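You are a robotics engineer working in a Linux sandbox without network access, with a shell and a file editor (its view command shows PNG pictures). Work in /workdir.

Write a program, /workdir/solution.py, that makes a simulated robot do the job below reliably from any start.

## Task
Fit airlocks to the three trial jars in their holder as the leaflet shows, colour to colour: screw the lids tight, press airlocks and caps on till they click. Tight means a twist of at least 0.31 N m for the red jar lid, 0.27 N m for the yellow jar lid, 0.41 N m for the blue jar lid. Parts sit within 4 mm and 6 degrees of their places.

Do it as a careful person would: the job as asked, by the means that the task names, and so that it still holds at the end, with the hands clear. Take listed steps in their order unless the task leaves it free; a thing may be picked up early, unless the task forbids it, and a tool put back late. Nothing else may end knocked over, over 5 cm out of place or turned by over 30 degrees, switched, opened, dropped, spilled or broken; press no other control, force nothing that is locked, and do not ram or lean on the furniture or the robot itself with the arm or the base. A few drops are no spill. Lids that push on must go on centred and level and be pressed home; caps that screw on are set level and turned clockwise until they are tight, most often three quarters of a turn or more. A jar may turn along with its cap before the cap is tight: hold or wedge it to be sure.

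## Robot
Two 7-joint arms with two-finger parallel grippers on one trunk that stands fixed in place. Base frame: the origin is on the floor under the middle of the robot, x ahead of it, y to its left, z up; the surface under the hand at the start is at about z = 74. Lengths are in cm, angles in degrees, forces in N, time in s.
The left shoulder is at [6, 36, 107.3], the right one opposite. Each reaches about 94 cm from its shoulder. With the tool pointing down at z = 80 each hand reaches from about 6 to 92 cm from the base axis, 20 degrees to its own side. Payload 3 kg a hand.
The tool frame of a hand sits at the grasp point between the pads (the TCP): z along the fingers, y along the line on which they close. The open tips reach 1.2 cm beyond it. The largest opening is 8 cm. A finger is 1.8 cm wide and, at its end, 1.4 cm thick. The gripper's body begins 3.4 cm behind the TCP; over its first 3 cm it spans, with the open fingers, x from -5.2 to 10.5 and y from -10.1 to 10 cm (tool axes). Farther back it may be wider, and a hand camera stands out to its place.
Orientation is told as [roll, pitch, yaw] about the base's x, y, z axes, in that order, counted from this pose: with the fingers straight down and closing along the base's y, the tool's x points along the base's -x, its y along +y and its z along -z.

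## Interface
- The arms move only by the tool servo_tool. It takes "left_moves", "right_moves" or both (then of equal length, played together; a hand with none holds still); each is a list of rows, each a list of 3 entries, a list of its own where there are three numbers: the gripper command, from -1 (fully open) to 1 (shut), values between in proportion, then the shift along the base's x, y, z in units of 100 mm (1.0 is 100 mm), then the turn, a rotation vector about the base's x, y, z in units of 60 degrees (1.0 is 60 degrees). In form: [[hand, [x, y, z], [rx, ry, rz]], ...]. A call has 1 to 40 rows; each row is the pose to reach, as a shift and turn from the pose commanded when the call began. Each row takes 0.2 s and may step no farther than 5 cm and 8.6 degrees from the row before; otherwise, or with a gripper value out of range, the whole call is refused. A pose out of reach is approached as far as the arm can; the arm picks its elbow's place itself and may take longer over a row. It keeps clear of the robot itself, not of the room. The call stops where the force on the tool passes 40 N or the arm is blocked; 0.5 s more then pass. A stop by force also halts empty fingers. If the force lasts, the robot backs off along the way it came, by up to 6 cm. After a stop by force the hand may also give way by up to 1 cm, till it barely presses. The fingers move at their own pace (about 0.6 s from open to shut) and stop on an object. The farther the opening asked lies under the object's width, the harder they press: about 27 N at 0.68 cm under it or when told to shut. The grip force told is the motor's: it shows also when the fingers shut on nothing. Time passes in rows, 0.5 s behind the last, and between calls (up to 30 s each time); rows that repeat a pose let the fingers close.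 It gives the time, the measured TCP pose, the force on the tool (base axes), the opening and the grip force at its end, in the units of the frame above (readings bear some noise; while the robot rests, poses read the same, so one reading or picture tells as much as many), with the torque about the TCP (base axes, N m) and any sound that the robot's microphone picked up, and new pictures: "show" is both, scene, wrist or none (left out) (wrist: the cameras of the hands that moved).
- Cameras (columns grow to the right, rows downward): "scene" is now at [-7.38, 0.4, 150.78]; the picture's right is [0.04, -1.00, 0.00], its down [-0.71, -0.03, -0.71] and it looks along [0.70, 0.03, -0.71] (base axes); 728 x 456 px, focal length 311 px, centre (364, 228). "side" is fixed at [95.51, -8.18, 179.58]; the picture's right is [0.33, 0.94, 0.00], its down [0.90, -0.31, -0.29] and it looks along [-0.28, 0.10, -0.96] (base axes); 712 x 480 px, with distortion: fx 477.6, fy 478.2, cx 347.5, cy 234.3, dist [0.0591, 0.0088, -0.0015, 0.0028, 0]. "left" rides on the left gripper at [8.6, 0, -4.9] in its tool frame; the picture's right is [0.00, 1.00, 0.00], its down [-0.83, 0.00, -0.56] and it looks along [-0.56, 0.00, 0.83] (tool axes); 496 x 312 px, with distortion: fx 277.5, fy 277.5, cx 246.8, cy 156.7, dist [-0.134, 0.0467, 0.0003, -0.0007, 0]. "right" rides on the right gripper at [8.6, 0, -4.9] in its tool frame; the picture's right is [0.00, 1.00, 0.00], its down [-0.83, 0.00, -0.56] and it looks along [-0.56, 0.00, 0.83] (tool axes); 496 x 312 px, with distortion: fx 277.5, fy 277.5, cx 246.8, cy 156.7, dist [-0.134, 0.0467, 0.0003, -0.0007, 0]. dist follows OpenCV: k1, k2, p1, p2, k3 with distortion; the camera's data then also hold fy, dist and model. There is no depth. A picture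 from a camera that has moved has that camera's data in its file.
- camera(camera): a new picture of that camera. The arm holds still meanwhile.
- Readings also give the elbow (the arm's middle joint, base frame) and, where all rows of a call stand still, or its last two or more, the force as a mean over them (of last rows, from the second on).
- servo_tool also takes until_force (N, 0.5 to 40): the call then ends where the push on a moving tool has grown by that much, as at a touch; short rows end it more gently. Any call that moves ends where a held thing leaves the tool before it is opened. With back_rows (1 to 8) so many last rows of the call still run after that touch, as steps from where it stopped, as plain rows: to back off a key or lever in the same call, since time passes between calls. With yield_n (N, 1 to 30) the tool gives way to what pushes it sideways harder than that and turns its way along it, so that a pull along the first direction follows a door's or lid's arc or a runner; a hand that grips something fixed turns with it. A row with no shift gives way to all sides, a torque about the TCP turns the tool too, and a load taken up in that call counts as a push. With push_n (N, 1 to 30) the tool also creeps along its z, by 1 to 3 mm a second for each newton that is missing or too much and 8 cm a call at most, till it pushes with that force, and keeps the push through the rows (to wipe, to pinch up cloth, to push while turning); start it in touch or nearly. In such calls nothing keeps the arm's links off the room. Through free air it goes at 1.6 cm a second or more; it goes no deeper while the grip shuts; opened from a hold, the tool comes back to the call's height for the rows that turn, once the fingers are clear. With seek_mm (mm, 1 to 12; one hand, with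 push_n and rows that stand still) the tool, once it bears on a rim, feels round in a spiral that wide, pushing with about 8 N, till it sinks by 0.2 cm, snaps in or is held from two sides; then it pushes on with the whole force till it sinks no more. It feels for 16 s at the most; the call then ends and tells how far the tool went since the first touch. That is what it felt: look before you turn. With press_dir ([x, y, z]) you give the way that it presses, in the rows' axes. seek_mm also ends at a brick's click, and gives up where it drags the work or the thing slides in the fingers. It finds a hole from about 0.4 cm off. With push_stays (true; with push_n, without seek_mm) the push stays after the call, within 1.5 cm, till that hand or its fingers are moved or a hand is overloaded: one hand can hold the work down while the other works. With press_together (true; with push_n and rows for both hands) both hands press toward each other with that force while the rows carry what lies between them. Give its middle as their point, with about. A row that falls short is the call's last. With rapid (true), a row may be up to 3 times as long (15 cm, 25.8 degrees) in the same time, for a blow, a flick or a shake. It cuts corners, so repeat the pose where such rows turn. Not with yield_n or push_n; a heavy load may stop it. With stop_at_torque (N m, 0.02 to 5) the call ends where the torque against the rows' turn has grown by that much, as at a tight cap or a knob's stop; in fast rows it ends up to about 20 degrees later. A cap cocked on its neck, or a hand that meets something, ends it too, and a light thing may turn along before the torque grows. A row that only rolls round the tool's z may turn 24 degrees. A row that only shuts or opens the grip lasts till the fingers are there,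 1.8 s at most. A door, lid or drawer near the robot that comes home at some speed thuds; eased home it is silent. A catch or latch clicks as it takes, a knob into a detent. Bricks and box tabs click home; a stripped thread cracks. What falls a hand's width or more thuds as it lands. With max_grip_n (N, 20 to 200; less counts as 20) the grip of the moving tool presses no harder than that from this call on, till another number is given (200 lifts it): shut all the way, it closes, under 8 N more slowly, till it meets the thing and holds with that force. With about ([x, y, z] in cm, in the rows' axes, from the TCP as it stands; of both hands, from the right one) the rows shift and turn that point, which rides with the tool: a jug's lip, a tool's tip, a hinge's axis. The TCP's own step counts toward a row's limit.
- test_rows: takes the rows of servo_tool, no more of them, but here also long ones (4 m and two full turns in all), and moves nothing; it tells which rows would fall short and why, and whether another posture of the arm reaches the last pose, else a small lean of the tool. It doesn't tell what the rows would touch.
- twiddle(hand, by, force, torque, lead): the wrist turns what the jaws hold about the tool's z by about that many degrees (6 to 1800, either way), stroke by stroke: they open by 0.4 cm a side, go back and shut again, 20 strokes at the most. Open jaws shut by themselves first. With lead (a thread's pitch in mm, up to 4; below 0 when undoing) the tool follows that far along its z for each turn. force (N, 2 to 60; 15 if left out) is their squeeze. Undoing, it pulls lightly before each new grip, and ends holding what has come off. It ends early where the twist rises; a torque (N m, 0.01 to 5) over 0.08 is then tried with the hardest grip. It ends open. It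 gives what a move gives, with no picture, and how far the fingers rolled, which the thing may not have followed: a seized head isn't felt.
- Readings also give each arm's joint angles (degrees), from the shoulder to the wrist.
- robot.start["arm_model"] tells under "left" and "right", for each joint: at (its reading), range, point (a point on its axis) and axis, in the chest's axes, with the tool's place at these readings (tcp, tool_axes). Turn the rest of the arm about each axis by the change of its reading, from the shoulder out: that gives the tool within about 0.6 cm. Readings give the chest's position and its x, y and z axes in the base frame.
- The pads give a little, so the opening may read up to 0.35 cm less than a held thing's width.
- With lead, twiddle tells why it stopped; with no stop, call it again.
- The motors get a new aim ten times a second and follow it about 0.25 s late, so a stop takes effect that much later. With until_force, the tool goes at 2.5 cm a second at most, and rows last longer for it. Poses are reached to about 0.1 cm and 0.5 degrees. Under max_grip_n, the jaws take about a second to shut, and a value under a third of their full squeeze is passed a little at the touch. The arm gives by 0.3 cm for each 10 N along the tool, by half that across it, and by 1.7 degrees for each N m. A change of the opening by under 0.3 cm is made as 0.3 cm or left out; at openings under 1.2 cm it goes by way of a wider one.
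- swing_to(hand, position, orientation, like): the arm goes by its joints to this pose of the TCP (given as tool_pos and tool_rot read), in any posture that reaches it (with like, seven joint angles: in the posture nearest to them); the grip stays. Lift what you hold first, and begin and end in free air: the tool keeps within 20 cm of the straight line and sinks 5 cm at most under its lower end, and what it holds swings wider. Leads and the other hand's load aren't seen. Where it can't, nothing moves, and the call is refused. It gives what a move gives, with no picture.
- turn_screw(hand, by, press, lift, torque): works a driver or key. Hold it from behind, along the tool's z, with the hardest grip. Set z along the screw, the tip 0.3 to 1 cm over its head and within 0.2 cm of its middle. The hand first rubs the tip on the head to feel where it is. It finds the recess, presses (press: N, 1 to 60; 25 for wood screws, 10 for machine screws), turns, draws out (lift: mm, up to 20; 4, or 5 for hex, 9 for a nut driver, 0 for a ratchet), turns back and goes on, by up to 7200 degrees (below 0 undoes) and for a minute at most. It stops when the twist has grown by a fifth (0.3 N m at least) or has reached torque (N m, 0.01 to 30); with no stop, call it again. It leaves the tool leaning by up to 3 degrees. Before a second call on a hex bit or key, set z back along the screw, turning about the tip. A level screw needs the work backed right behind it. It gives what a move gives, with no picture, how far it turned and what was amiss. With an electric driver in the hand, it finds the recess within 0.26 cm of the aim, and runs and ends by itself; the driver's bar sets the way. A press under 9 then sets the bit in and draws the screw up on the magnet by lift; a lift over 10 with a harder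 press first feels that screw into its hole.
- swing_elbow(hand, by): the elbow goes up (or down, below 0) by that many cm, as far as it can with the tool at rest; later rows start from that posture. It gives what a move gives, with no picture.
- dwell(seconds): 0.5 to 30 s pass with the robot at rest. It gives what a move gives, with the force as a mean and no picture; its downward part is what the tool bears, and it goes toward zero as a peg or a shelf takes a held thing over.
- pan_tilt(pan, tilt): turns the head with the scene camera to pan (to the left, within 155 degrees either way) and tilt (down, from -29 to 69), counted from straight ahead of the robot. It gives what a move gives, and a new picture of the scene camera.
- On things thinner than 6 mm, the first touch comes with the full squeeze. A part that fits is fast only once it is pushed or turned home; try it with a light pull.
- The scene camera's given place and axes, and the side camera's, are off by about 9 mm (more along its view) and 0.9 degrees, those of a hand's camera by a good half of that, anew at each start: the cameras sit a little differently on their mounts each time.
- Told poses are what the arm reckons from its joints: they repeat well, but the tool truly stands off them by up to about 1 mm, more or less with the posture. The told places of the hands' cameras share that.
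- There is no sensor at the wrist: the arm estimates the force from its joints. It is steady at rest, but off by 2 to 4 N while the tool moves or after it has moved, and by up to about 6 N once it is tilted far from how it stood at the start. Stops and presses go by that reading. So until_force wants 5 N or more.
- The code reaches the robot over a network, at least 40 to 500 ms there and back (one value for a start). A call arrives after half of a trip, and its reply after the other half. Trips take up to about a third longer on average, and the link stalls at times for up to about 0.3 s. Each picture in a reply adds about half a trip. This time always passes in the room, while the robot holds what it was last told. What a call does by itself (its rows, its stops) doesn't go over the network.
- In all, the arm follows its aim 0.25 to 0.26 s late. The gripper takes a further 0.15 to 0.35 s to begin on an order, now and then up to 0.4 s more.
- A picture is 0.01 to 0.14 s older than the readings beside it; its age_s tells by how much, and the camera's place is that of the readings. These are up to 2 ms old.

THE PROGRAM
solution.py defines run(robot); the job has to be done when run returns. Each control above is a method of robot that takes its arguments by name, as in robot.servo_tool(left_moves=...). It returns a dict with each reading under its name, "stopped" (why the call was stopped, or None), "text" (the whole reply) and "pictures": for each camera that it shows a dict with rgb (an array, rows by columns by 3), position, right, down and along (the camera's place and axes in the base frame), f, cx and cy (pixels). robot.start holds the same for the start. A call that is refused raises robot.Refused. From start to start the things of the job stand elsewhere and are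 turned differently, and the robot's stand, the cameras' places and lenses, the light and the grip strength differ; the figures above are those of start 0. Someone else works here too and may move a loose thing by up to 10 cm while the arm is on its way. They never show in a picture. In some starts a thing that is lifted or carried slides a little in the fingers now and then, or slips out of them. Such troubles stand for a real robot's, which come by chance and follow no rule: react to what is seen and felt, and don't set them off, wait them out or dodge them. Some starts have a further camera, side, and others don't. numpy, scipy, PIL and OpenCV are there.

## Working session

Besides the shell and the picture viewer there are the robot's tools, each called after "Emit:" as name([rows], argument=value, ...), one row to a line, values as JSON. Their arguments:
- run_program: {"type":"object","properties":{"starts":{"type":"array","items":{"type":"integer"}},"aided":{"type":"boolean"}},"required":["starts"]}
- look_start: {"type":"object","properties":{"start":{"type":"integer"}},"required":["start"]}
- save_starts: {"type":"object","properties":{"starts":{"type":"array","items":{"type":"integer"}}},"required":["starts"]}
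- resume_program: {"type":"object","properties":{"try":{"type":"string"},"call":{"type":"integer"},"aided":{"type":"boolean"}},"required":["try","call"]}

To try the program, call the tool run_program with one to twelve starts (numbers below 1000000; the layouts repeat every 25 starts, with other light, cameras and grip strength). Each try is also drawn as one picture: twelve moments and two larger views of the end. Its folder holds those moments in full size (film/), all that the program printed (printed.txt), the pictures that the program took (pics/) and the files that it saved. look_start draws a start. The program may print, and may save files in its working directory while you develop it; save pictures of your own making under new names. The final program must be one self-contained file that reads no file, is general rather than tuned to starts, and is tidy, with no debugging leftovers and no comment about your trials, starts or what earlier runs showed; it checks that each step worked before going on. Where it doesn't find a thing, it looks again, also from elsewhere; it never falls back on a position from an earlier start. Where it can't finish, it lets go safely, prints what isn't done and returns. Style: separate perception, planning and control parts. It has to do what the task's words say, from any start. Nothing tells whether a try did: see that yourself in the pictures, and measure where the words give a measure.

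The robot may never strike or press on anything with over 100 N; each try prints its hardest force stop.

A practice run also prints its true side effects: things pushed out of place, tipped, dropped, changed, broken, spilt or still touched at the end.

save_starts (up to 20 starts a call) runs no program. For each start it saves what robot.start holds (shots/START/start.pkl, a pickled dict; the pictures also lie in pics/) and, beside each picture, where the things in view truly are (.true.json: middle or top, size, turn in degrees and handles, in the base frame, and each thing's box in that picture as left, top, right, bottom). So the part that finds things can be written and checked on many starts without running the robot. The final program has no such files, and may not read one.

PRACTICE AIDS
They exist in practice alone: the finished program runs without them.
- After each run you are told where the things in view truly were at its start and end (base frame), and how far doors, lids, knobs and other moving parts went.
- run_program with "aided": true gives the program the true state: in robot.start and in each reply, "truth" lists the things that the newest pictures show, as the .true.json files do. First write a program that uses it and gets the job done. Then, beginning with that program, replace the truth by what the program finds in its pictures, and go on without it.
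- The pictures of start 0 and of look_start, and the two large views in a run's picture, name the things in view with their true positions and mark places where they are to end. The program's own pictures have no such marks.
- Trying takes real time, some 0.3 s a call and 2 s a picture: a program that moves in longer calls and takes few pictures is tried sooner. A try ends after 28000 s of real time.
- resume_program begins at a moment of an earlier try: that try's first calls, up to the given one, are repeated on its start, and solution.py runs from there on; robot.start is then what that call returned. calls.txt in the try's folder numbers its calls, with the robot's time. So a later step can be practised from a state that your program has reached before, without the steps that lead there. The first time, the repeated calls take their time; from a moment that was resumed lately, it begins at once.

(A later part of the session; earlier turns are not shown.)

```bash
cd /workdir && wc -l src/*.py && ls
```

```text
run017: seek_mm did NOT find grommet from 0.36/0.5/0.75 offset (16 s each) -> use vision + own tapping. Disturbance: yellow cap was moved 7.5cm while hand approached it.
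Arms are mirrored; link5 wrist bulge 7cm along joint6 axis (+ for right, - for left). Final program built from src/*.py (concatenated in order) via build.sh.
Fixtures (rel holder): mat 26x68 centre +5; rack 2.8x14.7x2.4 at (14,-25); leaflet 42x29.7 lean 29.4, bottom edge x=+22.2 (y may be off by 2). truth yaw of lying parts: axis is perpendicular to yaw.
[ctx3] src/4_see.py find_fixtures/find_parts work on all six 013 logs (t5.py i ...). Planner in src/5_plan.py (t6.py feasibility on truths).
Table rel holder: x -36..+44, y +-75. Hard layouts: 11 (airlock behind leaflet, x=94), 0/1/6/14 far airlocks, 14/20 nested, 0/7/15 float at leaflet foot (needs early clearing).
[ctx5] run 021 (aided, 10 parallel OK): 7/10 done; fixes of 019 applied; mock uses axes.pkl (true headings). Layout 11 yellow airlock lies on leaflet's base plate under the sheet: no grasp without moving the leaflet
   93 src/0_base.py
  230 src/1_kit.py
  112 src/2_view.py
  161 src/3_fit.py
  340 src/4_see.py
  173 src/5_room.py
  279 src/6_plan.py
  154 src/7_control.py
  115 src/8_cell.py
  419 src/9_job.py
 2076 total
__pycache__
axes.pkl
build.sh
cal0.py
cal_s0.pkl
cam0.py
dev.py
devlib.py
dl.py
ex1.py
kin.py
kt.py
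lg.sh
lib0.py
mock.py
mont.py
pics
prof.py
runs
shots
solution.py
src
src_018
src_019
src_021
start0
sub.py
t1.py
t10.py
t11.py
t12.py
t13.py
t14.py
t15.py
t16.py
t17.py
t18.py
t19.py
t2.py
t20.py
t21.py
t22.py
t23.py
t24.py
t25.py
t26.py
t27.py
t28.py
t3.py
t4.py
t5.py
t6.py
t7.py
t8.py
t9.py
taps.py
tr.py
v
```

```bash
cd /workdir && cat src/0_base.py src/1_kit.py src/2_view.py
```

```text
"""Fits lids, airlocks, floats and caps to three trial jars in their holder.

Lengths are in cm, angles in degrees unless said otherwise, all in the robot's base frame.
The file runs from geometry and the kit's shapes over perception, planning and control to the job.
"""
import warnings
from collections import Counter
from contextlib import suppress
from copy import copy
from dataclasses import dataclass, field, replace
from functools import cache, cached_property, partial
from itertools import chain, pairwise, product

import cv2
import numpy as np
from scipy.spatial.transform import Rotation as Rot

# ======================================================================== geometry

X, Y, UP = np.eye(3)
TOOL_DOWN = np.diag([-1.0, 1.0, -1.0])
HALF_ROLL = np.diag([-1.0, -1.0, 1.0])


def unit(v):
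    v = np.asarray(v, float)
    return v / np.linalg.norm(v, axis=-1, keepdims=True)


def orthonormal(m):
    u, _, vt = np.linalg.svd(m)
    return u @ vt


def turn(axis, degrees):
    """Rotation matrices about an axis."""
    return Rot.from_rotvec(np.multiply.outer(np.radians(degrees), axis)).as_matrix()


def angle_between(a, b):
    return np.degrees(np.arccos(np.clip(np.sum(a * b, -1), -1, 1)))


def bearing(v):
    return np.degrees(np.arctan2(v[1], v[0]))


def shortest_turn(a, b):
    """The rotation that takes one direction to another."""
    return Rot.align_vectors([b], [a])[0].as_matrix()


def frame_along(axis):
    """Axes whose z is the given direction."""
    x = unit(np.cross(Y if abs(axis[1]) < 0.9 else X, axis))
    return np.column_stack([x, np.cross(axis, x), axis])


def tool_axes(heading, lean=0.0):
    """A tool that points down, its fingers leaning toward the heading, its camera behind them."""
    return turn(UP, heading) @ turn(Y, -lean) @ TOOL_DOWN


def directions(count, lowest=-1.0):
    """Evenly spread unit vectors, from straight up down to the given z."""
    k = np.arange(count)
    z = np.linspace(1, lowest, count)
    return np.column_stack([np.sqrt(1 - z * z) * np.cos(2.4 * k), np.sqrt(1 - z * z) * np.sin(2.4 * k), z])


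def grid(*ranges):
    return np.stack(np.meshgrid(*ranges, indexing="ij"), -1).reshape(-1, len(ranges))


def corners(low, high):
    return grid(*zip(low, high)).astype(float)


def circles(profile, count=48):
    """Points on the circles (height, radius) round the z axis."""
    a = np.arange(count) * 2 * np.pi / count
    return np.concatenate([np.column_stack([r * np.cos(a), r * np.sin(a), np.full(count, t)]) for t, r in profile])


def placed(points, positions, rots):
    """The points of a rigid thing, at each of its poses."""
    return points @ rots.transpose(0, 2, 1) + positions[:, None]


def ramp(value, low, high):
    return np.clip((value - low) / (high - low), 0, 1)


# ======================================================================== shapes

@dataclass(eq=False)
class Shape:
    """Points on a thing's edges. Each is part of its outline when one of its two faces is seen."""
    point: np.ndarray
    tangent: np.ndarray
    faces: np.ndarray
    outward: np.ndarray
    tone: np.ndarray  # how the thing looks inside that edge; "any" for glass and for creases

    def __add__(self, other):
        return Shape(*(np.concatenate([a, b]) for a, b in zip(vars(self).values(), vars(other).values())))

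    def __getitem__(self, index):
        return Shape(*(values[index] for values in vars(self).values()))

    def moved(self, shift):
        return replace(self, point=self.point + shift)

    def outline(self, centre, rots, eye):
        """For each of the rotations: its index, the outline's points, their normals and tones."""
        rays = ((eye - centre) @ rots)[:, None] - self.point
        seen = np.einsum("mnk,nfk->mnf", rays, self.faces) > 0
        which, k = np.nonzero(seen[..., 0] != seen[..., 1])
        normal = unit(np.cross(self.tangent[k], rays[which, k]))
        normal *= np.where(np.sum(normal * self.outward[k], 1) < 0, -1, 1)[:, None]
        points, normal = np.einsum("nij,snj->sni", rots[which], np.stack([self.point[k], normal]))
        return which, points + centre, normal, self.tone[k]


def lathe(tone, profile, step=0.4, solid=True):
    """A convex round body from its profile of (height, radius); a sleeve where it isn't solid."""
    def spin(pair, a):
        return np.column_stack([pair[1] * np.cos(a), pair[1] * np.sin(a), np.full(len(a), pair[0])])

    profile = np.array(profile, float)
    slopes = np.diff(profile, axis=0)
    normals = np.vstack([[-solid, 0], unit(slopes[:, ::-1] * [-1, 1]), [solid, 0]])
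    pieces = []
    for k, circle in enumerate(profile):
        a = np.linspace(0, 2 * np.pi, max(6, int(2 * np.pi * circle[1] / step)), endpoint=False)
        out = normals[k] + normals[k + 1] if solid else (2 * bool(k) - 1, 0)
        pieces.append((spin(circle, a), spin((0, 1), a + np.pi / 2),
                       np.stack([spin(normals[k], a), spin(normals[k + 1], a)], 1), spin(out, a)))
    a, half = np.arange(32) * np.pi / 16, np.pi / 32
    for start, slope, normal in zip(profile, slopes, normals[1:]):
        count = int(np.hypot(*slope) / step)
        pieces += [(spin(start + slope * (j + 0.5) / count, a), spin(unit(slope), a),
                    np.stack([spin(normal, a - half), spin(normal, a + half)], 1), spin(normal, a))
                   for j in range(count)]
    point, *rest = map(np.concatenate, zip(*pieces))
    return Shape(point, *rest, np.full(len(point), tone, "U6"))


def crease(height, radius, step=0.4):
    """The rim of an end face: it shows all round wherever that face is seen."""
    point = circles([(height, radius)], int(2 * np.pi * radius / step))
    outward = point * [1, 1, 0] / radius
    faces = np.tile([np.sign(height) * UP, 0 * UP], (len(point), 1, 1))
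    return Shape(point, np.cross(UP, outward), faces, outward, np.full(len(point), "any", "U6"))


def block(tone, size, step=1.0):
    """A box about its middle."""
    pieces = []
    for along, first, second in product(range(3), (-1, 1), (-1, 1)):
        tangent, a, b = np.roll(np.eye(3), -along, 0) * [[1], [first], [second]]
        count = max(1, int(size[along] / step))
        pieces += [(((k + 0.5) / count - 0.5) * size * tangent + (a + b) * size / 2, tangent, (a, b), a + b)
                   for k in range(count)]
    return Shape(*map(np.array, zip(*pieces)), np.full(len(pieces), tone, "U6"))


@dataclass(eq=False)
class Thing:
    shape: Shape
    centre: np.ndarray
    rot: np.ndarray
    rating: float = 0.0

    def world(self, points):
        return points @ self.rot.T + self.centre

    def local(self, points):
        return (points - self.centre) @ self.rot


# ======================================================================== the kit

COLOURS = ("red", "yellow", "blue")
TIGHT = {"red": 0.31, "yellow": 0.27, "blue": 0.41}  # N m
TABLE = 74.0
MAT_SIZE = np.array([25.9, 67.9, 1.0])
HOLDER_SIZE = np.array([10.4, 29.0, 3.6])
RACK_SIZE = np.array([2.8, 14.6, 2.4])
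LEAFLET_SIZE = np.array([0.2, 42.0, 29.7])
LEAFLET_LEAN, WALL_BEHIND_LEAFLET = 29.5, 13.5
HOLE_RADIUS, HOLE_DEPTH = 2.94, 2.6
HOLES = {c: np.array([0.7, y, 1.8]) for c, y in zip(COLOURS, (9.5, 0.0, -9.5))}  # in the holder's frame
DOT = -4.4 * X  # from a hole to its colour mark


def holder_shape():
    dots = (lathe(c, ((0, 0.9), (0.01, 0.9))).moved(hole + DOT) for c, hole in HOLES.items())
    return sum(dots, block("wood", HOLDER_SIZE))


@dataclass(frozen=True, eq=False)
class Kind:
    """A round part. Profiles are (height over its middle, radius), as it stands when fitted."""
    name: str
    profile: tuple
    marks: tuple  # what shows of it: (tone, or None for its colour; profile; whether solid)
    rims: tuple
    patch: float  # the size of its coloured patch
    likely: float  # the rating from which it counts as seen
    anchor: float = 0.0  # the height at which that patch is centred

    @cache
    def shape(self, colour, step=0.4):
        first, *rest = (lathe(tone or colour, profile, step, solid) for tone, profile, solid in self.marks)
        return sum(rest + [crease(*rim, step) for rim in self.rims], first)

    @property
    def half(self):
        return self.profile[-1][0]

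    @property
    def widest(self):
        return max(radius for _, radius in self.profile)

    def reach_down(self, axis_z):
        """How far its lowest point lies under its middle, by the z of its axis."""
        height, radius = np.transpose(self.profile)
        axis_z = np.asarray(axis_z)[..., None]
        return np.max(radius * np.sqrt(np.clip(1 - axis_z ** 2, 0, 1)) - height * axis_z, -1)


GLASS = ((-5.4, 2.5), (-5.1, 2.8), (3.0, 2.8), (4.0, 2.3), (5.4, 2.3))
JAR = Kind("jar", GLASS, marks=((None, ((-0.88, 2.84), (1.68, 2.84)), False), ("any", GLASS, True)),
           rims=(), patch=3.5, likely=0.38, anchor=0.4)
LID = Kind("lid", ((-0.95, 2.75), (0.65, 2.75), (0.66, 0.95), (0.95, 0.95)),
           marks=((None, ((-0.85, 2.72), (0.54, 2.72)), True), ("black", ((0.63, 0.945), (0.93, 0.945)), True)),
           rims=((0.56, 2.7),), patch=4.5, likely=0.45)
AIRLOCK = Kind("airlock", ((-3.9, 0.45), (-2.2, 0.45), (-1.7, 1.65), (3.9, 1.65)),
               marks=((None, ((-3.85, 0.43), (-2.2, 0.43)), True),
                      (None, ((-2.2, 0.6), (-1.65, 1.63), (-1.5, 1.63)), True),
                      ("any", ((-2.2, 0.6), (-1.65, 1.63), (3.86, 1.63)), True)),
               rims=(), patch=1.8, likely=0.3, anchor=-1.9)
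FLOAT = Kind("float", ((-1.65, 1.05), (1.65, 1.05)), marks=((None, ((-1.6, 1.06), (1.63, 1.06)), True),),
             rims=((1.63, 1.05), (-1.6, 1.02)), patch=1.8, likely=0.5)
CAP = Kind("cap", ((-0.6, 1.95), (0.6, 1.95)), marks=((None, ((-0.56, 1.93), (0.56, 1.93)), True),),
           rims=((0.57, 1.92),), patch=3.2, likely=0.45)
SEATS = {JAR: 2.8, LID: 8.0, AIRLOCK: 11.0, FLOAT: 12.2, CAP: 14.6}  # fitted middles, over the holder's top
TOUCH = {JAR: 2.6, LID: 1.15, AIRLOCK: 1.85, FLOAT: 4.35, CAP: 0.9}  # how far over its seat a part meets a rim


@dataclass(eq=False)
class Part(Thing):
    kind: Kind = None
    colour: str = None
    upright: float = 0.0  # the evidence that its axis points to its closed end

    @classmethod
    def at(cls, kind, colour, centre, axis):
        return cls(kind.shape(colour), np.array(centre, float), frame_along(unit(axis)), 0.0, kind, colour)

    @property
    def axis(self):
        return self.rot[:, 2]

    @property
    def seen(self):
        return self.rating > self.kind.likely

    def along(self, height):
        return self.centre + height * self.axis

    def distance(self, points):
        """How far the points lie outside of it; below 0 inside."""
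        local = self.local(points)
        radius, height = np.hypot(local[..., 0], local[..., 1]), local[..., 2]
        near = np.inf
        for (low, first), (high, second) in pairwise(self.kind.profile):
            out, over = radius - max(first, second), np.maximum(low - height, height - high)
            near = np.minimum(near, np.where((out > 0) & (over > 0), np.hypot(out, over), np.maximum(out, over)))
        return near

    def hull(self, margin=0.0):
        return self.world(circles([(t + np.sign(t) * margin, r + margin) for t, r in self.kind.profile], 16))

    def flipped(self):
        """End for end, with its colour in the same place."""
        return replace(self, centre=self.along(2 * self.kind.anchor), rot=self.rot * [1, -1, -1], upright=-self.upright)

    def in_tool(self, position, rot):
        return replace(self, centre=(self.centre - position) @ rot, rot=rot.T @ self.rot)

    def in_world(self, position, rot):
        return replace(self, centre=rot @ self.centre + position, rot=rot @ self.rot)

    def __str__(self):
        return f"{self.colour} {self.kind.name}"


# ======================================================================== the hand

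# Boxes (low corner, high corner) in the tool frame; a finger's y counts from its pad.
FINGER = np.array([[[-0.9, 0, 0.3], [0.9, 1.6, 1.2]], [[-0.9, 0, -0.9], [0.9, 2.0, 0.3]],
                   [[-1.1, 0, -3.4], [1.1, 2.6, -0.9]]])
PALM = np.array([[[-2.2, -10.1, -7.0], [2.2, 10.1, -3.4]], [[-3.2, -10.3, -14.5], [3.2, 10.3, -7.0]],
                 [[-5.3, -1.8, -7.6], [-2.2, 1.8, -4.0]], [[7.8, -1.5, -7.8], [11.1, 1.5, -4.2]],
                 [[2.2, -0.8, -8.2], [8.0, 0.8, -6.0]], [[-4.6, -4.6, -20.0], [4.6, 4.6, -10.5]]])
LENS, SIGHT = np.array([8.6, 0, -4.9]), unit([-0.56, 0, 0.83])


def finger_boxes(opening):
    one = FINGER + opening / 2 * Y
    return np.concatenate([one, np.sort(one * [1, -1, 1], axis=1)])


def pad_shape(opening):
    """The tip and the back of each black pad, on the side that faces the camera."""
    tips = [((0.88, side * (opening / 2 + y), 0.93), Y, UP) for side in (-1, 1) for y in np.linspace(0.25, 0.7, 6)]
    backs = [((0.88, side * (opening / 2 + 0.92), z), UP, side * Y) for side in (-1, 1) for z in np.linspace(0, 0.7, 6)]
    point, tangent, outward = map(np.array, zip(*tips, *backs))
    return Shape(point, tangent, np.tile([X, 0 * X], (len(point), 1, 1)), outward, np.full(len(point), "black"))


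# ======================================================================== perception: pictures

@dataclass
class Camera:
    """What a camera is found to differ by from its told data."""
    offset: np.ndarray = field(default_factory=lambda: np.zeros(6))  # shift and turn (radians), own axes
    cast: np.ndarray = field(default_factory=lambda: np.zeros(2))


class View:
    """One picture, with the geometry and the colour tones of its pixels."""

    def __init__(self, picture, camera, tool=None, opening=0.0):
        self.rgb, self.camera, self.tool, self.opening = picture["rgb"], camera, tool, opening
        self.told_position = np.array(picture["position"], float)
        self.told_axes = orthonormal(np.array([picture["right"], picture["down"], picture["along"]]).T)
        self.focal = np.array([picture["f"], picture.get("fy", picture["f"])], float)
        self.middle = np.array([picture["cx"], picture["cy"]]) - 0.5
        self.dist = np.array(picture.get("dist", np.zeros(5)), float)
        self.smooth = cv2.GaussianBlur(self.rgb, (0, 0), 0.7)

    @property
    def position(self):
        return self.told_position + self.told_axes @ self.camera.offset[:3]

    @property
    def axes(self):
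        return self.told_axes @ Rot.from_rotvec(self.camera.offset[3:]).as_matrix()

    def from_tool(self):
        """The same picture in the frame of the tool that carries its camera."""
        view, (position, rot) = copy(self), self.tool
        view.told_position, view.told_axes = (self.told_position - position) @ rot, rot.T @ self.told_axes
        view.tool = np.zeros(3), np.eye(3)
        return view

    def depth(self, points):
        return (points - self.position) @ self.axes[:, 2]

    def project(self, points):
        local = (points - self.position) @ self.axes
        x, y = np.moveaxis(np.clip(local[..., :2] / np.maximum(local[..., 2:], 1e-3), -3, 3), -1, 0)
        k1, k2, p1, p2, k3 = self.dist
        r = x * x + y * y
        bend = 1 + r * (k1 + r * (k2 + r * k3))
        return self.middle + self.focal * np.stack([x * bend + 2 * p1 * x * y + p2 * (r + 2 * x * x),
                                                    y * bend + 2 * p2 * x * y + p1 * (r + 2 * y * y)], -1)

    def on_level(self, pixels, z):
        """Where the rays through the pixels meet a height."""
        flat = ((np.array(pixels, float) - self.middle) / self.focal).reshape(-1, 1, 2)
        flat = cv2.undistortPointsIter(flat, np.eye(3), self.dist, None, None, (3, 20, 1e-8)).reshape(-1, 2)
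        rays = np.column_stack([flat, np.ones(len(flat))]) @ self.axes.T
        return self.position + rays * ((z - self.position[2]) / np.minimum(rays[:, 2], -1e-3))[:, None]

    def shows(self, points):
        return self.sample(self.clear, self.project(points)) > 0.5

    def mask(self, hulls):
        """The pixels that the convex hulls of some point sets cover."""
        image = np.zeros(self.rgb.shape[:2], np.uint8)
        for points in hulls:
            if self.depth(points).min() > 0.5:
                cv2.fillConvexPoly(image, cv2.convexHull(np.int32(self.project(points) + 0.5)), 255)
        return image

    def without(self, hulls):
        """The same picture with the pixels of some things left out."""
        view = copy(self)
        view.tones, view.clear = self.tones, self.clear & ~self.mask(hulls)
        return view

    @cached_property
    def clear(self):
        """The pixels that the hand's own fingers leave free."""
        boxes = finger_boxes(self.opening) if self.tool else ()
        image = 255 - self.mask(corners(*box) @ self.tool[1].T + self.tool[0] for box in boxes)
        image[[0, -1]] = image[:, [0, -1]] = 0
        return cv2.erode(image, np.ones((5, 5), np.uint8))

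    @staticmethod
    def sample(image, pixels):
        """Values of a byte image at any array of pixels, from 0 to 1."""
        flat = np.float32(pixels).reshape(-1, 2)
        rows = np.resize(flat, (len(flat) // 1000 + 1, min(len(flat), 1000), 2)) if len(flat) else np.zeros((1, 1, 2), "f")
        values = cv2.remap(image, rows, None, cv2.INTER_LINEAR).reshape(-1, *image.shape[2:])[:len(flat)]
        return values.reshape(*pixels.shape[:-1], *image.shape[2:]) / np.float32(255)

    def chroma(self):
        """Log red over green, log blue over green, and log brightness."""
        red, green, blue = cv2.split(np.log(cv2.GaussianBlur(np.float32(self.rgb), (0, 0), 1.0) + 4))
        return red - green - self.camera.cast[0], blue - green - self.camera.cast[1], (red + green + blue) / 3

    @cached_property
    def tones(self):
        """How much each pixel looks like each tone."""
        u, v, light = self.chroma()
        grey = ramp(np.hypot(u, v + 0.04), 0.3, 0.14)
        light = light - np.log(np.clip(np.percentile(self.smooth[::4, ::4, 1], 70), 80, 140))
        tones = {
            "red": ramp(u - np.abs(v), 0.1, 0.6),
            "yellow": ramp(-v - 2.2 * np.abs(u), 0.12, 0.55) * ramp(u - 0.15 * v, 0.17, 0.24),
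            "blue": ramp(v - 0.6 * np.abs(u), 0.06, 0.22),
            "wood": ramp(u, 0.1, 0.2) * ramp(-v - u, -0.05, 0.1) * ramp(-v - 2.2 * u, 0.45, 0.2),
            "warm": ramp(u - v, 0.2, 0.32),
            "white": grey * ramp(light, -0.7, 0.4),
            "mat": grey * ramp(light, 0.0, -0.3),
            "black": ramp(light, -0.4, -1.3) * ramp(np.hypot(u, v), 0.9, 0.5),
        }
        return {name: np.uint8(255 * value) for name, value in tones.items()}
```

```bash
cd /workdir && cat src/3_fit.py src/4_see.py
```

```text
# ======================================================================== perception: fitting shapes

@dataclass
class Match:
    """A thing's outline in one view, and where the picture's edges lie from it."""
    point: np.ndarray
    normal: np.ndarray
    offset: np.ndarray
    weight: np.ndarray
    pixel: np.ndarray  # cm to a pixel


def match_edges(thing, view, reach):
    _, point, normal, tone = thing.shape.outline(thing.centre, thing.rot[None], view.position)
    shown = view.shows(point)
    if shown.sum() < 6:
        return None
    point, normal, tone = point[shown], normal[shown], tone[shown]
    pixel = view.depth(point) / view.focal[0]
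    span = int(np.clip(2 * reach / pixel.mean(), 4, 120))
    steps = np.arange(-span - 4, span + 5) / 2
    start = view.project(point)
    at = start[:, None] + (view.project(point + normal * pixel[:, None]) - start)[:, None] * steps[:, None]
    rgb, inside = view.sample(view.smooth, at), np.zeros(at.shape[:2])
    inside[tone == "any"] = -0.1 * steps
    for name in set(tone) - {"any"}:
        inside[tone == name] = view.sample(view.tones[name], at[tone == name])
    change = np.linalg.norm(rgb[:, 5:-3] - rgb[:, 3:-5], axis=2)
    gate = np.clip(inside[:, :-8] - inside[:, 8:], 0, 1) * view.sample(view.clear, at[:, 4:-4])
    rows, steps = np.arange(len(point)), steps[4:-4]
    best = np.argmax((change * np.sqrt(gate) * np.exp(-2 * (steps / span) ** 2))[:, 1:-1], 1) + 1
    for _ in range(2):
        best = np.clip(best + np.argmax([change[rows, best + k] for k in (-1, 0, 1)], 0) - 1, 1, len(steps) - 2)
    before, peak, after = (change[rows, best + k] for k in (-1, 0, 1))
    shift = np.clip(0.25 * (after - before) / np.maximum(2 * peak - before - after, 1e-6), -0.5, 0.5)
    weight = ramp(gate[rows, best], 0.04, 0.25) * ramp(peak, 0.008, 0.03)
    return Match(point, normal, (steps[best] + shift) * pixel, weight, pixel)


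def belief(shift=5.0, tilt=30.0, axes=np.eye(3)):
    """How firmly a pose is held, from its doubt along and about the given axes."""
    firm = 1 / np.r_[np.broadcast_to(shift, 3), np.radians(np.broadcast_to(tilt, 3))]
    return firm[:, None] * np.kron(np.eye(2), axes.T)


def fit(items, reaches, cameras=()):
    """Moves things, and cameras on their mounts, till the outlines lie on the pictures' edges.

    Each item is (thing, the views of it, the belief in its present pose).
    """
    things = [thing for thing, _, _ in items]
    starts = [(thing.centre, thing.rot) for thing in things]
    size = 6 * (len(things) + len(cameras))
    slot = {id(item): slice(6 * k, 6 * k + 6) for k, item in enumerate([*things, *cameras])}
    for reach in reaches:
        held, drift = np.zeros((size, size)), np.zeros(size)
        for (thing, _, firm), (centre, rot) in zip(items, starts):
            at = slot[id(thing)]
            held[at, at] = firm
            drift[at] = np.r_[thing.centre - centre, Rot.from_matrix(thing.rot @ rot.T).as_rotvec()]
        for camera in cameras:
            at = slot[id(camera)]
            held[at, at], drift[at] = belief(0.5, 0.5), camera.offset
        rows, offsets, weights, scales = [], [], [], []
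        for thing, view in ((thing, view) for thing, views, _ in items for view in views):
            edges = match_edges(thing, view, reach)
            if edges is None:
                continue
            row = np.zeros((len(edges.point), size))
            row[:, slot[id(thing)]] = np.c_[edges.normal, np.cross(edges.point - thing.centre, edges.normal)]
            if id(view.camera) in slot:
                lever = np.cross(edges.point - view.position, edges.normal)
                row[:, slot[id(view.camera)]] = -np.c_[edges.normal @ view.axes, lever @ view.axes]
            doubt = 0.03 + 0.6 * edges.pixel
            rows.append(row)
            offsets.append(edges.offset)
            weights.append(edges.weight * min(1, 30 / len(row)) / doubt ** 2)
            scales.append(np.maximum(doubt, reach / 4))
        if not rows:
            return
        rows, offsets, weights, scales = map(np.concatenate, (rows, offsets, weights, scales))
        step = np.zeros(size)
        for loose in (4, 2, 1, 1):
            robust = weights / (1 + ((offsets - rows @ step) / (loose * scales)) ** 2) ** 2
            step = np.linalg.solve((rows.T * robust) @ rows + held.T @ held,
                                   rows.T @ (robust * offsets) - held.T @ held @ drift)
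        for thing in things:
            move = step[slot[id(thing)]]
            thing.centre, thing.rot = thing.centre + move[:3], Rot.from_rotvec(move[3:]).as_matrix() @ thing.rot
        for camera in cameras:
            camera.offset = camera.offset + step[slot[id(camera)]]


def rate(thing, views):
    """The share of a thing's outline that lies on edges, in the views that show it best."""
    shares, counts = [], []
    for view in views:
        edges = match_edges(thing, view, 0.25)
        if edges is not None:
            near = np.exp(-0.5 * (edges.offset / (0.07 + 0.6 * edges.pixel)) ** 2)
            shares.append(np.mean(edges.weight * near))
            counts.append(len(near))
    if not shares:
        return 0.0
    weight = np.array(counts) * (0.2 + np.array(shares))
    return float(np.average(shares, weights=weight) * weight.sum() / (weight.sum() + 3))


def best_fit(trials, views):
    """The best fit of several trials: (start, the belief in it, by how much it has to outrate the others)."""
    fits = []
    for start, firm, handicap in trials:
        part = replace(start)
        fit([(part, views, firm)], (0.8, 0.5, 0.35, 0.25))
        part.rating = rate(part, views)
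        fits.append((part.rating - handicap, part))
    return max(fits, key=lambda pair: pair[0])[1]


def vote(views, tone, points, window=0.0):
    """How much the surroundings of the points have a tone, over the views that show them; and their number."""
    total, count = np.zeros(len(points)), np.zeros(len(points))
    for view in views:
        pixels = view.project(points)
        shown = view.sample(view.clear, pixels) > 0.5
        if shown.any():
            size = int(window * view.focal[0] / np.median(view.depth(points[shown]))) | 1
            total += shown * view.sample(cv2.blur(view.tones[tone] & view.clear, (size, size)), pixels)
            count += shown
    return total / (count + 0.3), count


def peaks(points, values, least, apart, count):
    """The points with the highest values, no two of them close together."""
    found, values = [], values.copy()
    while len(found) < count and len(values) and values.max() > least:
        found.append(points[values.argmax()])
        values[np.linalg.norm(points - found[-1], axis=1) < apart] = -np.inf
    return found


def contrast(shape, rots, centres, views, gap):
    """For each centre and rotation, how much more of its tone lies just inside the outline than outside."""
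    middle = centres.mean(0)
    total, count = np.zeros((len(centres), len(rots))), np.full(len(rots), 8.0)
    for view in views:
        which, point, normal, tone = shape.outline(middle, rots, view.position)
        shown = view.shows(point)
        shifts = np.float32(view.project(centres) - view.project(middle))[:, None]
        count += np.bincount(which[shown], minlength=len(rots))
        for name in set(tone[shown]):
            use = shown & (tone == name)
            image = view.smooth if name == "any" else view.tones[name]
            inside, outside = (view.sample(image, shifts + np.float32(view.project(point[use] + side * normal[use])))
                               for side in (-gap, gap))
            gain = 0.5 * ramp(np.abs(inside - outside).sum(-1), 0.03, 0.2) if name == "any" else inside - outside
            present, first = np.unique(which[use], return_index=True)
            total[:, present] += np.add.reduceat(gain, first, axis=1)
    return total / count


# ======================================================================== perception: finding things

LEVEL = dict(shift=(5, 5, 0.002), tilt=(0.01, 0.01, 20))
SEATED = dict(shift=(0.2, 0.2, 0.02), tilt=0.4)
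LIKELY, SURE = 0.33, 0.58  # ratings
HOLLOW = 0.22  # the hollowness from which a float's end is its open one
SEED_HEIGHTS = {CAP: (0.8, 1.8), LID: (1.2, 2.2), JAR: (2.8, 3.8), AIRLOCK: (1.6, 2.6, 3.4), FLOAT: (1.0, 1.8, 2.6)}


def upright_rots(low, high, step):
    return turn(UP, np.arange(low, high + 1e-6, step))


def best_pose(shape, rots, centres, views, gap):
    scores = contrast(shape, rots, centres, views, gap)
    k, m = np.unravel_index(scores.argmax(), scores.shape)
    return Thing(shape, centres[k], rots[m], scores[k, m])


def find_fixture(views, tone, size, height, area, rots, window):
    """A box that stands on the table with its middle at a height, somewhere in an area."""
    def near(seed, rots, steps):
        thing = best_pose(block(tone, size, min(max(size) / 12, 2.0)), rots, seed + grid(steps, steps, [0]), views, 1.0)
        thing.shape = block(tone, size)
        fit([(thing, views, belief(**LEVEL))], (3, 2, 1, 0.5, 0.3))
        thing.rating = rate(thing, views)
        return thing

    points = np.c_[area, np.full(len(area), height)]
    seeds = peaks(points, vote(views, tone, points, window)[0], 0.25, 7, 6)
    found = sorted((near(seed, rots, np.arange(-5, 5.1)) for seed in seeds), key=lambda thing: -thing.rating)
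    found += [near(thing.centre, thing.rot[None], np.arange(-10, 10.1, 0.7)) for thing in found[:2]]
    return max(found, key=lambda thing: thing.rating, default=None)


def measure_cast(camera, views, holder):
    """Sets a camera's colour cast from the grey mat round the holder."""
    points = holder.world(grid(np.arange(-6, 16), np.arange(-29, 30), [-HOLDER_SIZE[2] / 2]))
    points = points[np.any(np.abs(holder.local(points)) > HOLDER_SIZE / 2 + 4, 1)]
    samples = []
    for view in views:
        columns, rows = np.int32(view.project(points[view.shows(points)])).T
        samples.append(np.stack(view.chroma()[:2], -1)[rows, columns])
        vars(view).pop("tones", None)
    camera.cast = np.clip(camera.cast + np.median(np.concatenate(samples), 0), -0.25, 0.25)


def calibrate(holder, views):
    """Finds the holder's exact pose and how the hands' cameras sit, from the holder and the fingers."""
    cameras = list({id(view.camera): view.camera for view in views}.values())
    for camera in cameras:
        camera.offset = np.zeros(6)
        measure_cast(camera, [view for view in views if view.camera is camera], holder)
    fit([(holder, views, belief(**LEVEL))], (4, 2))
    close = [view.from_tool() for view in views]
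    for view in close:
        view.clear = np.full_like(view.rgb[..., 0], 255)
    shape = holder_shape()
    holder.shape = shape[shape.point[:, 2] > HOLDER_SIZE[2] / 2 - 0.01]
    pads = Thing(pad_shape(views[0].opening), np.zeros(3), np.eye(3))
    fit([(holder, views, belief(**LEVEL))], (1.5, 1, 0.6, 0.4), cameras)
    fit([(holder, views, belief(**LEVEL)), (pads, close, belief(1e-4, 1e-3))], (0.35, 0.25, 0.2), cameras)
    for view in views:
        vars(view).pop("clear", None)
    holder.rating = rate(holder, views)


def find_mat(views, holder):
    """The dark mat that the holder stands on."""
    steps, play, shape = np.arange(-60, 60, 0.5), (MAT_SIZE - HOLDER_SIZE) / 2, block("mat", MAT_SIZE)
    dark = vote(views, "mat", holder.world(grid(steps, steps, [-HOLDER_SIZE[2] / 2])))[0]
    dark = np.uint8(255 * dark).reshape(len(steps), -1).T
    rim = shape[shape.point[:, 2] > 0.4 * MAT_SIZE[2]]
    poses = grid(np.arange(-play[0], play[0]), np.arange(-play[1], play[1]), np.arange(-16, 17, 2))
    inside, outside = (placed(rim.point + side * rim.outward, poses * [1, 1, 0], turn(UP, poses[:, 2]))[..., :2]
                       for side in (-1, 1))
    scores = (View.sample(dark, 2 * (inside - steps[0])) - View.sample(dark, 2 * (outside - steps[0]))).mean(1)
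    mats = [Thing(shape, np.r_[holder.world(pose)[:2], TABLE + MAT_SIZE[2] / 2], holder.rot @ turn(UP, pose[2]))
            for pose in peaks(poses, scores, -1, 2.5, 5)]
    return best_fit([(mat, belief(**LEVEL), 0) for mat in mats], views)


@dataclass
class Bench:
    """What is known of the workplace."""
    holder: Thing
    mat: Thing
    rack: Thing
    leaflet: Thing
    loose: list = field(default_factory=list)
    ghosts: list = field(default_factory=list)  # parts that a closer look didn't bear out
    stacks: dict = field(default_factory=lambda: {colour: [] for colour in COLOURS})

    @property
    def parts(self):
        return sum(self.stacks.values(), self.loose)

    @property
    def blocks(self):
        return (self.holder, HOLDER_SIZE), (self.rack, RACK_SIZE)

    def seat(self, kind, colour):
        """A part as it will stand once it is fitted to the stack of a colour."""
        hole, stack = self.holder.world(HOLES[colour]), self.stacks[colour]
        middle = stack[0].centre if stack else hole
        return Part.at(kind, "white" if kind is FLOAT else colour, np.r_[middle[:2], hole[2] + SEATS[kind]], UP)

    def floors(self, point, doubt=0.0):
        """The heights of what a thing near a point may lie on."""
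        mat, holder = (np.min(size[:2] / 2 - np.abs(thing.local(point)[:2]))
                       for thing, size in ((self.mat, MAT_SIZE), (self.holder, HOLDER_SIZE)))
        levels = TABLE + np.cumsum([0, MAT_SIZE[2], HOLDER_SIZE[2]])
        return levels[[mat < doubt, mat >= -doubt and holder < doubt, holder >= -doubt]]

    def settled(self, part):
        """A part as it comes to rest, if it is let go about level and just over its floor."""
        axis = unit(part.axis * (UP if abs(part.axis[2]) > 0.7 else 1 - UP))
        centre = np.r_[part.centre[:2], self.floors(part.centre)[0] + part.kind.reach_down(axis[2])]
        if angle_between(axis, part.axis) > 12 or abs(centre[2] - part.centre[2]) > 0.8:
            return part
        return replace(part, centre=centre, rot=shortest_turn(part.axis, axis) @ part.rot)

    def free(self, points, parts):
        """Which points lie in no fixture and none of the parts, and not behind the leaflet."""
        sheet = self.leaflet.local(points)
        free = (sheet[:, 0] < -0.6) | (np.abs(sheet[:, 1]) > LEAFLET_SIZE[1] / 2 + 0.3)
        free &= np.any(np.abs(self.holder.local(points)) > HOLDER_SIZE / 2 + 0.2, 1)
        for part in parts:
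            free &= part.distance(points) > 0.6
        return free


def find_fixtures(views, holder):
    """The bench, or None if one of its fixtures isn't made out."""
    area = holder.centre + grid(np.arange(-25, 45), np.arange(-50, 50), [0])
    area = area[np.any(np.abs(holder.local(area)) > HOLDER_SIZE / 2 + 3, 1), :2]
    rack = find_fixture(views, "wood", RACK_SIZE, TABLE + 2.2, area, upright_rots(-90, 90, 10), 2.5)
    leaning = upright_rots(-45, 45, 5) @ turn(Y, LEAFLET_LEAN)
    leaflet = find_fixture(views, "white", LEAFLET_SIZE, TABLE + 13.05, area, leaning, 15)
    fixtures = find_mat(views, holder), rack, leaflet
    return Bench(holder, *fixtures) if all(thing and thing.rating > 0.3 for thing in fixtures) else None


def nearest_views(views, point, count=8):
    showing = [view for view in views if view.shows(point[None])[0]]
    return sorted(showing, key=lambda view: np.linalg.norm(view.position - point))[:count]


def rests(kind, bench, point):
    """The ways to rest flat near a point: (rotations, height of the middle)."""
    ways = []
    for floor in bench.floors(point, 1.5):
        ways.append((np.eye(3)[None], floor + kind.half))
        if kind.half > kind.widest:
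            ways.append((upright_rots(0, 350, 10) @ turn(Y, 90), floor + kind.widest))
    if kind is AIRLOCK:
        ways[0] = np.eye(3)[None], TABLE + 5.3  # it stands only with its stem in the rack
    return [(rots, z) for rots, z in ways if kind is JAR or abs(z + kind.anchor * rots[0, 2, 2] - point[2]) < 2.2]


def guess_poses(kind, colour, seed, bench, views):
    """Likely poses of a part whose colour lies at the seed, each with the belief in it."""
    shape, guesses = kind.shape(colour, 0.7).moved(-kind.anchor * UP), []
    for rots, z in rests(kind, bench, seed):
        centres = grid(*(seed[:2, None] + np.linspace(-1, 1, 9) * (2.4 if kind is JAR else 1.2)), [z + kind.anchor * rots[0, 2, 2]])
        guesses.append((best_pose(shape, rots, centres, views, 0.3), belief((1, 1, 0.01), (0.05, 0.05, 20))))
    axes = directions(240, -0.45) if kind is AIRLOCK else directions(80, 0)
    rots, centres = np.array([frame_along(axis) for axis in axes]), seed + grid(*[[-0.6, 0, 0.6]] * 3)
    lowest = centres[:, 2:] - kind.anchor * axes[:, 2] - kind.reach_down(axes[:, 2])
    floors = bench.floors(seed, kind.half + 2)
    scores = contrast(shape, rots, centres, views, 0.3) - 0.15 * np.abs(lowest - np.clip(lowest, floors[0], floors[-1]))
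    for axis in peaks(axes, scores.max(0), -1, 0.6, 3 if kind is AIRLOCK else 1):
        k = np.argmax(axes @ axis)
        guesses.append((Thing(shape, centres[scores[:, k].argmax()], rots[k]), belief(1, 15)))
    guesses = [(Part.at(kind, colour, pose.centre - kind.anchor * pose.rot[:, 2], pose.rot[:, 2]), firm)
               for pose, firm in guesses]
    return guesses + [(part.flipped(), firm) for part, firm in guesses if kind is JAR and part.axis[2] < 0.5]


def explain(kind, colour, seed, bench, views):
    """Poses that might explain the pictures at a seed. Those that float or sink are rated down."""
    views = nearest_views(views, seed)
    for part, firm in guess_poses(kind, colour, seed, bench, views):
        fit([(part, views, firm)], (0.8, 0.5, 0.35, 0.25))
        lowest = part.centre[2] - kind.reach_down(part.axis[2])
        gap = min(abs(lowest - floor) for floor in bench.floors(part.centre, kind.half + 1))
        part.rating = rate(part, views) - (0 if firm[2, 2] > 10 else 0.03 + min(0.15 * gap, 0.12))
        part.rating -= 0.1 * sum(ghost.kind is kind and ghost.distance(part.centre) < 0.5 for ghost in bench.ghosts)
        yield part


def candidates(bench, views, kind, colour, count, area):
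    """Poses for parts of one sort, from the patches of their colour that no known part accounts for."""
    points = np.concatenate([np.c_[area, np.full(len(area), TABLE + z)] for z in SEED_HEIGHTS[kind]])
    points[np.all(np.abs(bench.holder.local(points)[:, :2]) < HOLDER_SIZE[:2] / 2, 1), 2] += HOLDER_SIZE[2]
    points = points[bench.free(points, bench.parts)]
    known = [part.hull(0.3) for part in bench.parts if part.colour == colour]
    known += [bench.holder.world(hole + DOT + circles([(0, 1.2)])) for hole in HOLES.values()]
    rest = [view.without(known) for view in views]
    inner, shown = vote(rest, colour, points, kind.patch)
    patch = (inner - vote(rest, colour, points, 2.2 * kind.patch)[0]) * (shown >= 2)
    found = []
    for seed in peaks(points, patch, 0.02, 2.5, 30 if kind is FLOAT else 8):
        sure = [part for part in found if part.rating > SURE]
        if len(peaks(np.array([part.centre for part in sure]), np.ones(len(sure)), 0, 2, count)) == count:
            break
        if bench.free(seed[None], sure)[0]:
            found += explain(kind, colour, seed, bench, rest)
    return found


def find_parts(bench, views, wanted, area):
    """The parts of the wanted (kind, colour)s that lie in an area; they are added to the bench."""
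    missing, found = list(wanted), []
    for kind in SEED_HEIGHTS:
        colours = [colour for sort, colour in wanted if sort is kind]
        pool = [part for colour in dict.fromkeys(colours)
                for part in candidates(bench, views, kind, colour, colours.count(colour), area)]
        for part in sorted(pool, key=lambda part: -part.rating):
            apart = all(other.distance(part.along(kind.half / 4)) > 0.3 for other in bench.parts)
            if (kind, part.colour) in missing and part.seen and apart and bench.free(part.centre[None], [])[0]:
                missing.remove((kind, part.colour))
                found.append(part)
                bench.loose.append(part)
    return found


def unconfused(bench, part, view):
    """A view without the things that may hide a loose part or be taken for it."""
    far = np.linalg.norm(part.centre - view.position)
    hulls = [other.hull() for other in bench.parts if other is not part
             and (other.kind is part.kind is FLOAT or np.linalg.norm(other.centre - view.position) < far - 2)]
    for thing, size in bench.blocks:
        eye, middle = thing.local(np.array([view.position, part.centre]))
        if not np.any((eye * middle > 0) & (np.minimum(abs(eye), abs(middle)) > size / 2)):
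            hulls.append(thing.world(corners(-size / 2, size / 2)))
    return view.without(hulls)


def see_resting(part, view):
    """A part on the bench, as a close view shows it. It may have rolled or been pushed a little."""
    level, steps = belief((0.5, 0.5, 0.01), (0.1, 0.1, 10)), np.arange(-4, 4.1, 0.4)
    moved = best_pose(part.kind.shape(part.colour, 0.7), upright_rots(-20, 20, 10) @ part.rot,
                      part.centre + grid(steps, steps, [0]), [view], 0.3)
    starts = [(part, 0), (replace(part, centre=moved.centre, rot=moved.rot), 0.05)]
    if part.kind in (JAR, AIRLOCK) and abs(part.axis[2]) < 0.7:
        starts.append((part.flipped(), 0.12))
    return best_fit([(start, level, handicap) for start, handicap in starts] + [(part, belief(0.5, 8), 0.15)], [view])


def see_held(held, view):
    """A part between the fingers, in the tool's frame. Only a clear sight makes it count as slid or swung."""
    down = unit(-view.tool[1][2] * [1, 0, 1] + 1e-6)
    starts = [(0, slide, 1.5, 0.25) for slide in (0, 0.7, 1.4, 2.2, 3)]
    starts += [(swing, slide, 8, 0.35) for swing, slide in product((0, -14, 14, -32, 32), (0, 1))]
    trials = [(replace(held, centre=turn(Y, swing) @ held.centre + slide * down, rot=turn(Y, swing) @ held.rot),
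               belief((0.4, 0.04, 0.4), (0.7, doubt, 0.7)), handicap) for swing, slide, doubt, handicap in starts]
    unmoved, views = (held, belief((0.05, 0.03, 0.05), 0.7), 0), [view.from_tool()]
    near = best_fit([unmoved], views)
    seen = near if near.rating > 0.75 else best_fit([unmoved] + trials, views)
    return seen if seen.rating > SURE else near if near.rating > LIKELY else held


def see_fitted(part, views):
    """A part of a stack, where it should sit."""
    return best_fit([(part, belief(**SEATED), 0)], nearest_views(views, part.centre))


def follow_base(bench, colour, view):
    """Updates what the next part of a stack goes on. False if the view shows that it isn't there."""
    stack = bench.stacks[colour]
    base, firm = bench.holder, belief((0.1, 0.1, 0.002), (0.01, 0.01, 0.2))
    if stack:
        parts = [part for part in stack if part.kind in (LID, AIRLOCK)] or stack
        first, *rest = (part.shape.moved(part.centre - stack[0].centre) for part in parts)
        base, sight = Thing(sum(rest, first), stack[0].centre, np.eye(3)), unit(parts[0].centre - view.position)
        doubt, steep = 0.15 if rest else 0.3, np.clip(-1.5 * sight[2], 0.2, 1)  # a flat view tells little of distance
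        firm = belief((steep * doubt, doubt, 0.02), 0.4, turn(UP, bearing(sight)))
    if view.shows(base.world(base.shape.point)).mean() < 0.2:
        return True
    seen = best_fit([(base, firm, 0)], [view])
    if seen.rating > LIKELY:
        for thing in stack or [base]:
            thing.centre = np.r_[seen.centre[:2], thing.centre[2]]
    return seen.rating > 0.2


def hollowness(part, view, end):
    """How hollow one end (1 or -1) of a float looks, by its shading; None if the view doesn't show it well."""
    def light(points):
        return np.log(view.sample(view.smooth, view.project(points)).mean(1) + 0.02)

    middle, normal = part.along(end * FLOAT.half), end * part.axis
    sight = unit(view.position - middle)
    aside = unit(np.cross(normal, sight) + 1e-6)
    face = np.array([np.cross(aside, normal), aside])
    rim, inner = (circles([(0, radius)], 24)[:, :2] for radius in (0.95, 0.55))
    shown = view.shows(middle + rim @ face) & view.shows(middle + inner @ face)
    if normal @ sight < 0.4 or shown.sum() < 14:
        return None
    rim, inner = rim[shown], inner[shown]
    inside = light(middle + inner @ face)
    nearer, across = np.linalg.lstsq(np.c_[inner, np.ones(len(inner))], inside, rcond=None)[0][:2]
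    return (np.mean(np.abs(light(middle + rim @ face) - inside)) + abs(across) - nearer) / 2


def closed_end_up(part, view):
    """A part with its axis toward its closed end, if it is a float, by all that has been seen of its ends."""
    for end in (1, -1) if part.kind is FLOAT else ():
        hollow = hollowness(part, view, end)
        if hollow is not None:
            part = replace(part, upright=part.upright + end * np.clip(1 - hollow / HOLLOW, -1.5, 1))
    return part.flipped() if part.upright < -0.3 else part


def follow_holder(bench, guess, views):
    """Finds the holder anew near a guess and takes the stacks along."""
    old, holder = bench.holder, replace(bench.holder, centre=guess.centre, rot=guess.rot)
    fit([(holder, views, belief(**LEVEL))], (3, 1.5, 0.6, 0.3))
    if rate(holder, views) > LIKELY:
        bench.holder = holder
        for part in sum(bench.stacks.values(), []):
            part.centre = holder.world(old.local(part.centre))


def review_stack(bench, colour, views):
    """Strikes off a stack's lid or jar if it has gone, and looks whether its next part has been left on it."""
    stack = bench.stacks[colour]
    if len(nearest_views(views, bench.seat(LID, colour).centre)) < 3:
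        return
    while stack and see_fitted(stack[:2][-1], views).rating < 0.3:
        del stack[len(stack[:2]) - 1:]
    for kind in list(SEATS)[len(stack):][:1]:
        seat, leans = bench.seat(kind, colour), ((0, 0), (0, 15), (120, 15), (240, 15))
        perched = [(replace(seat, centre=seat.along(share * TOUCH[kind]), rot=turn(UP, heading) @ turn(Y, lean)),
                    belief(0.6, 10), 0.05) for share in (0.4, 1) for heading, lean in leans]
        part = best_fit([(seat, belief(**SEATED), 0)] + perched, nearest_views(views, seat.centre, 5))
        if part.rating > kind.likely + 0.04 and bench.free(part.centre[None], bench.loose)[0]:
            home = kind in (JAR, FLOAT) and np.linalg.norm(part.centre - seat.centre) < 0.5
            (stack if home else bench.loose).append(seat if home else part)
```

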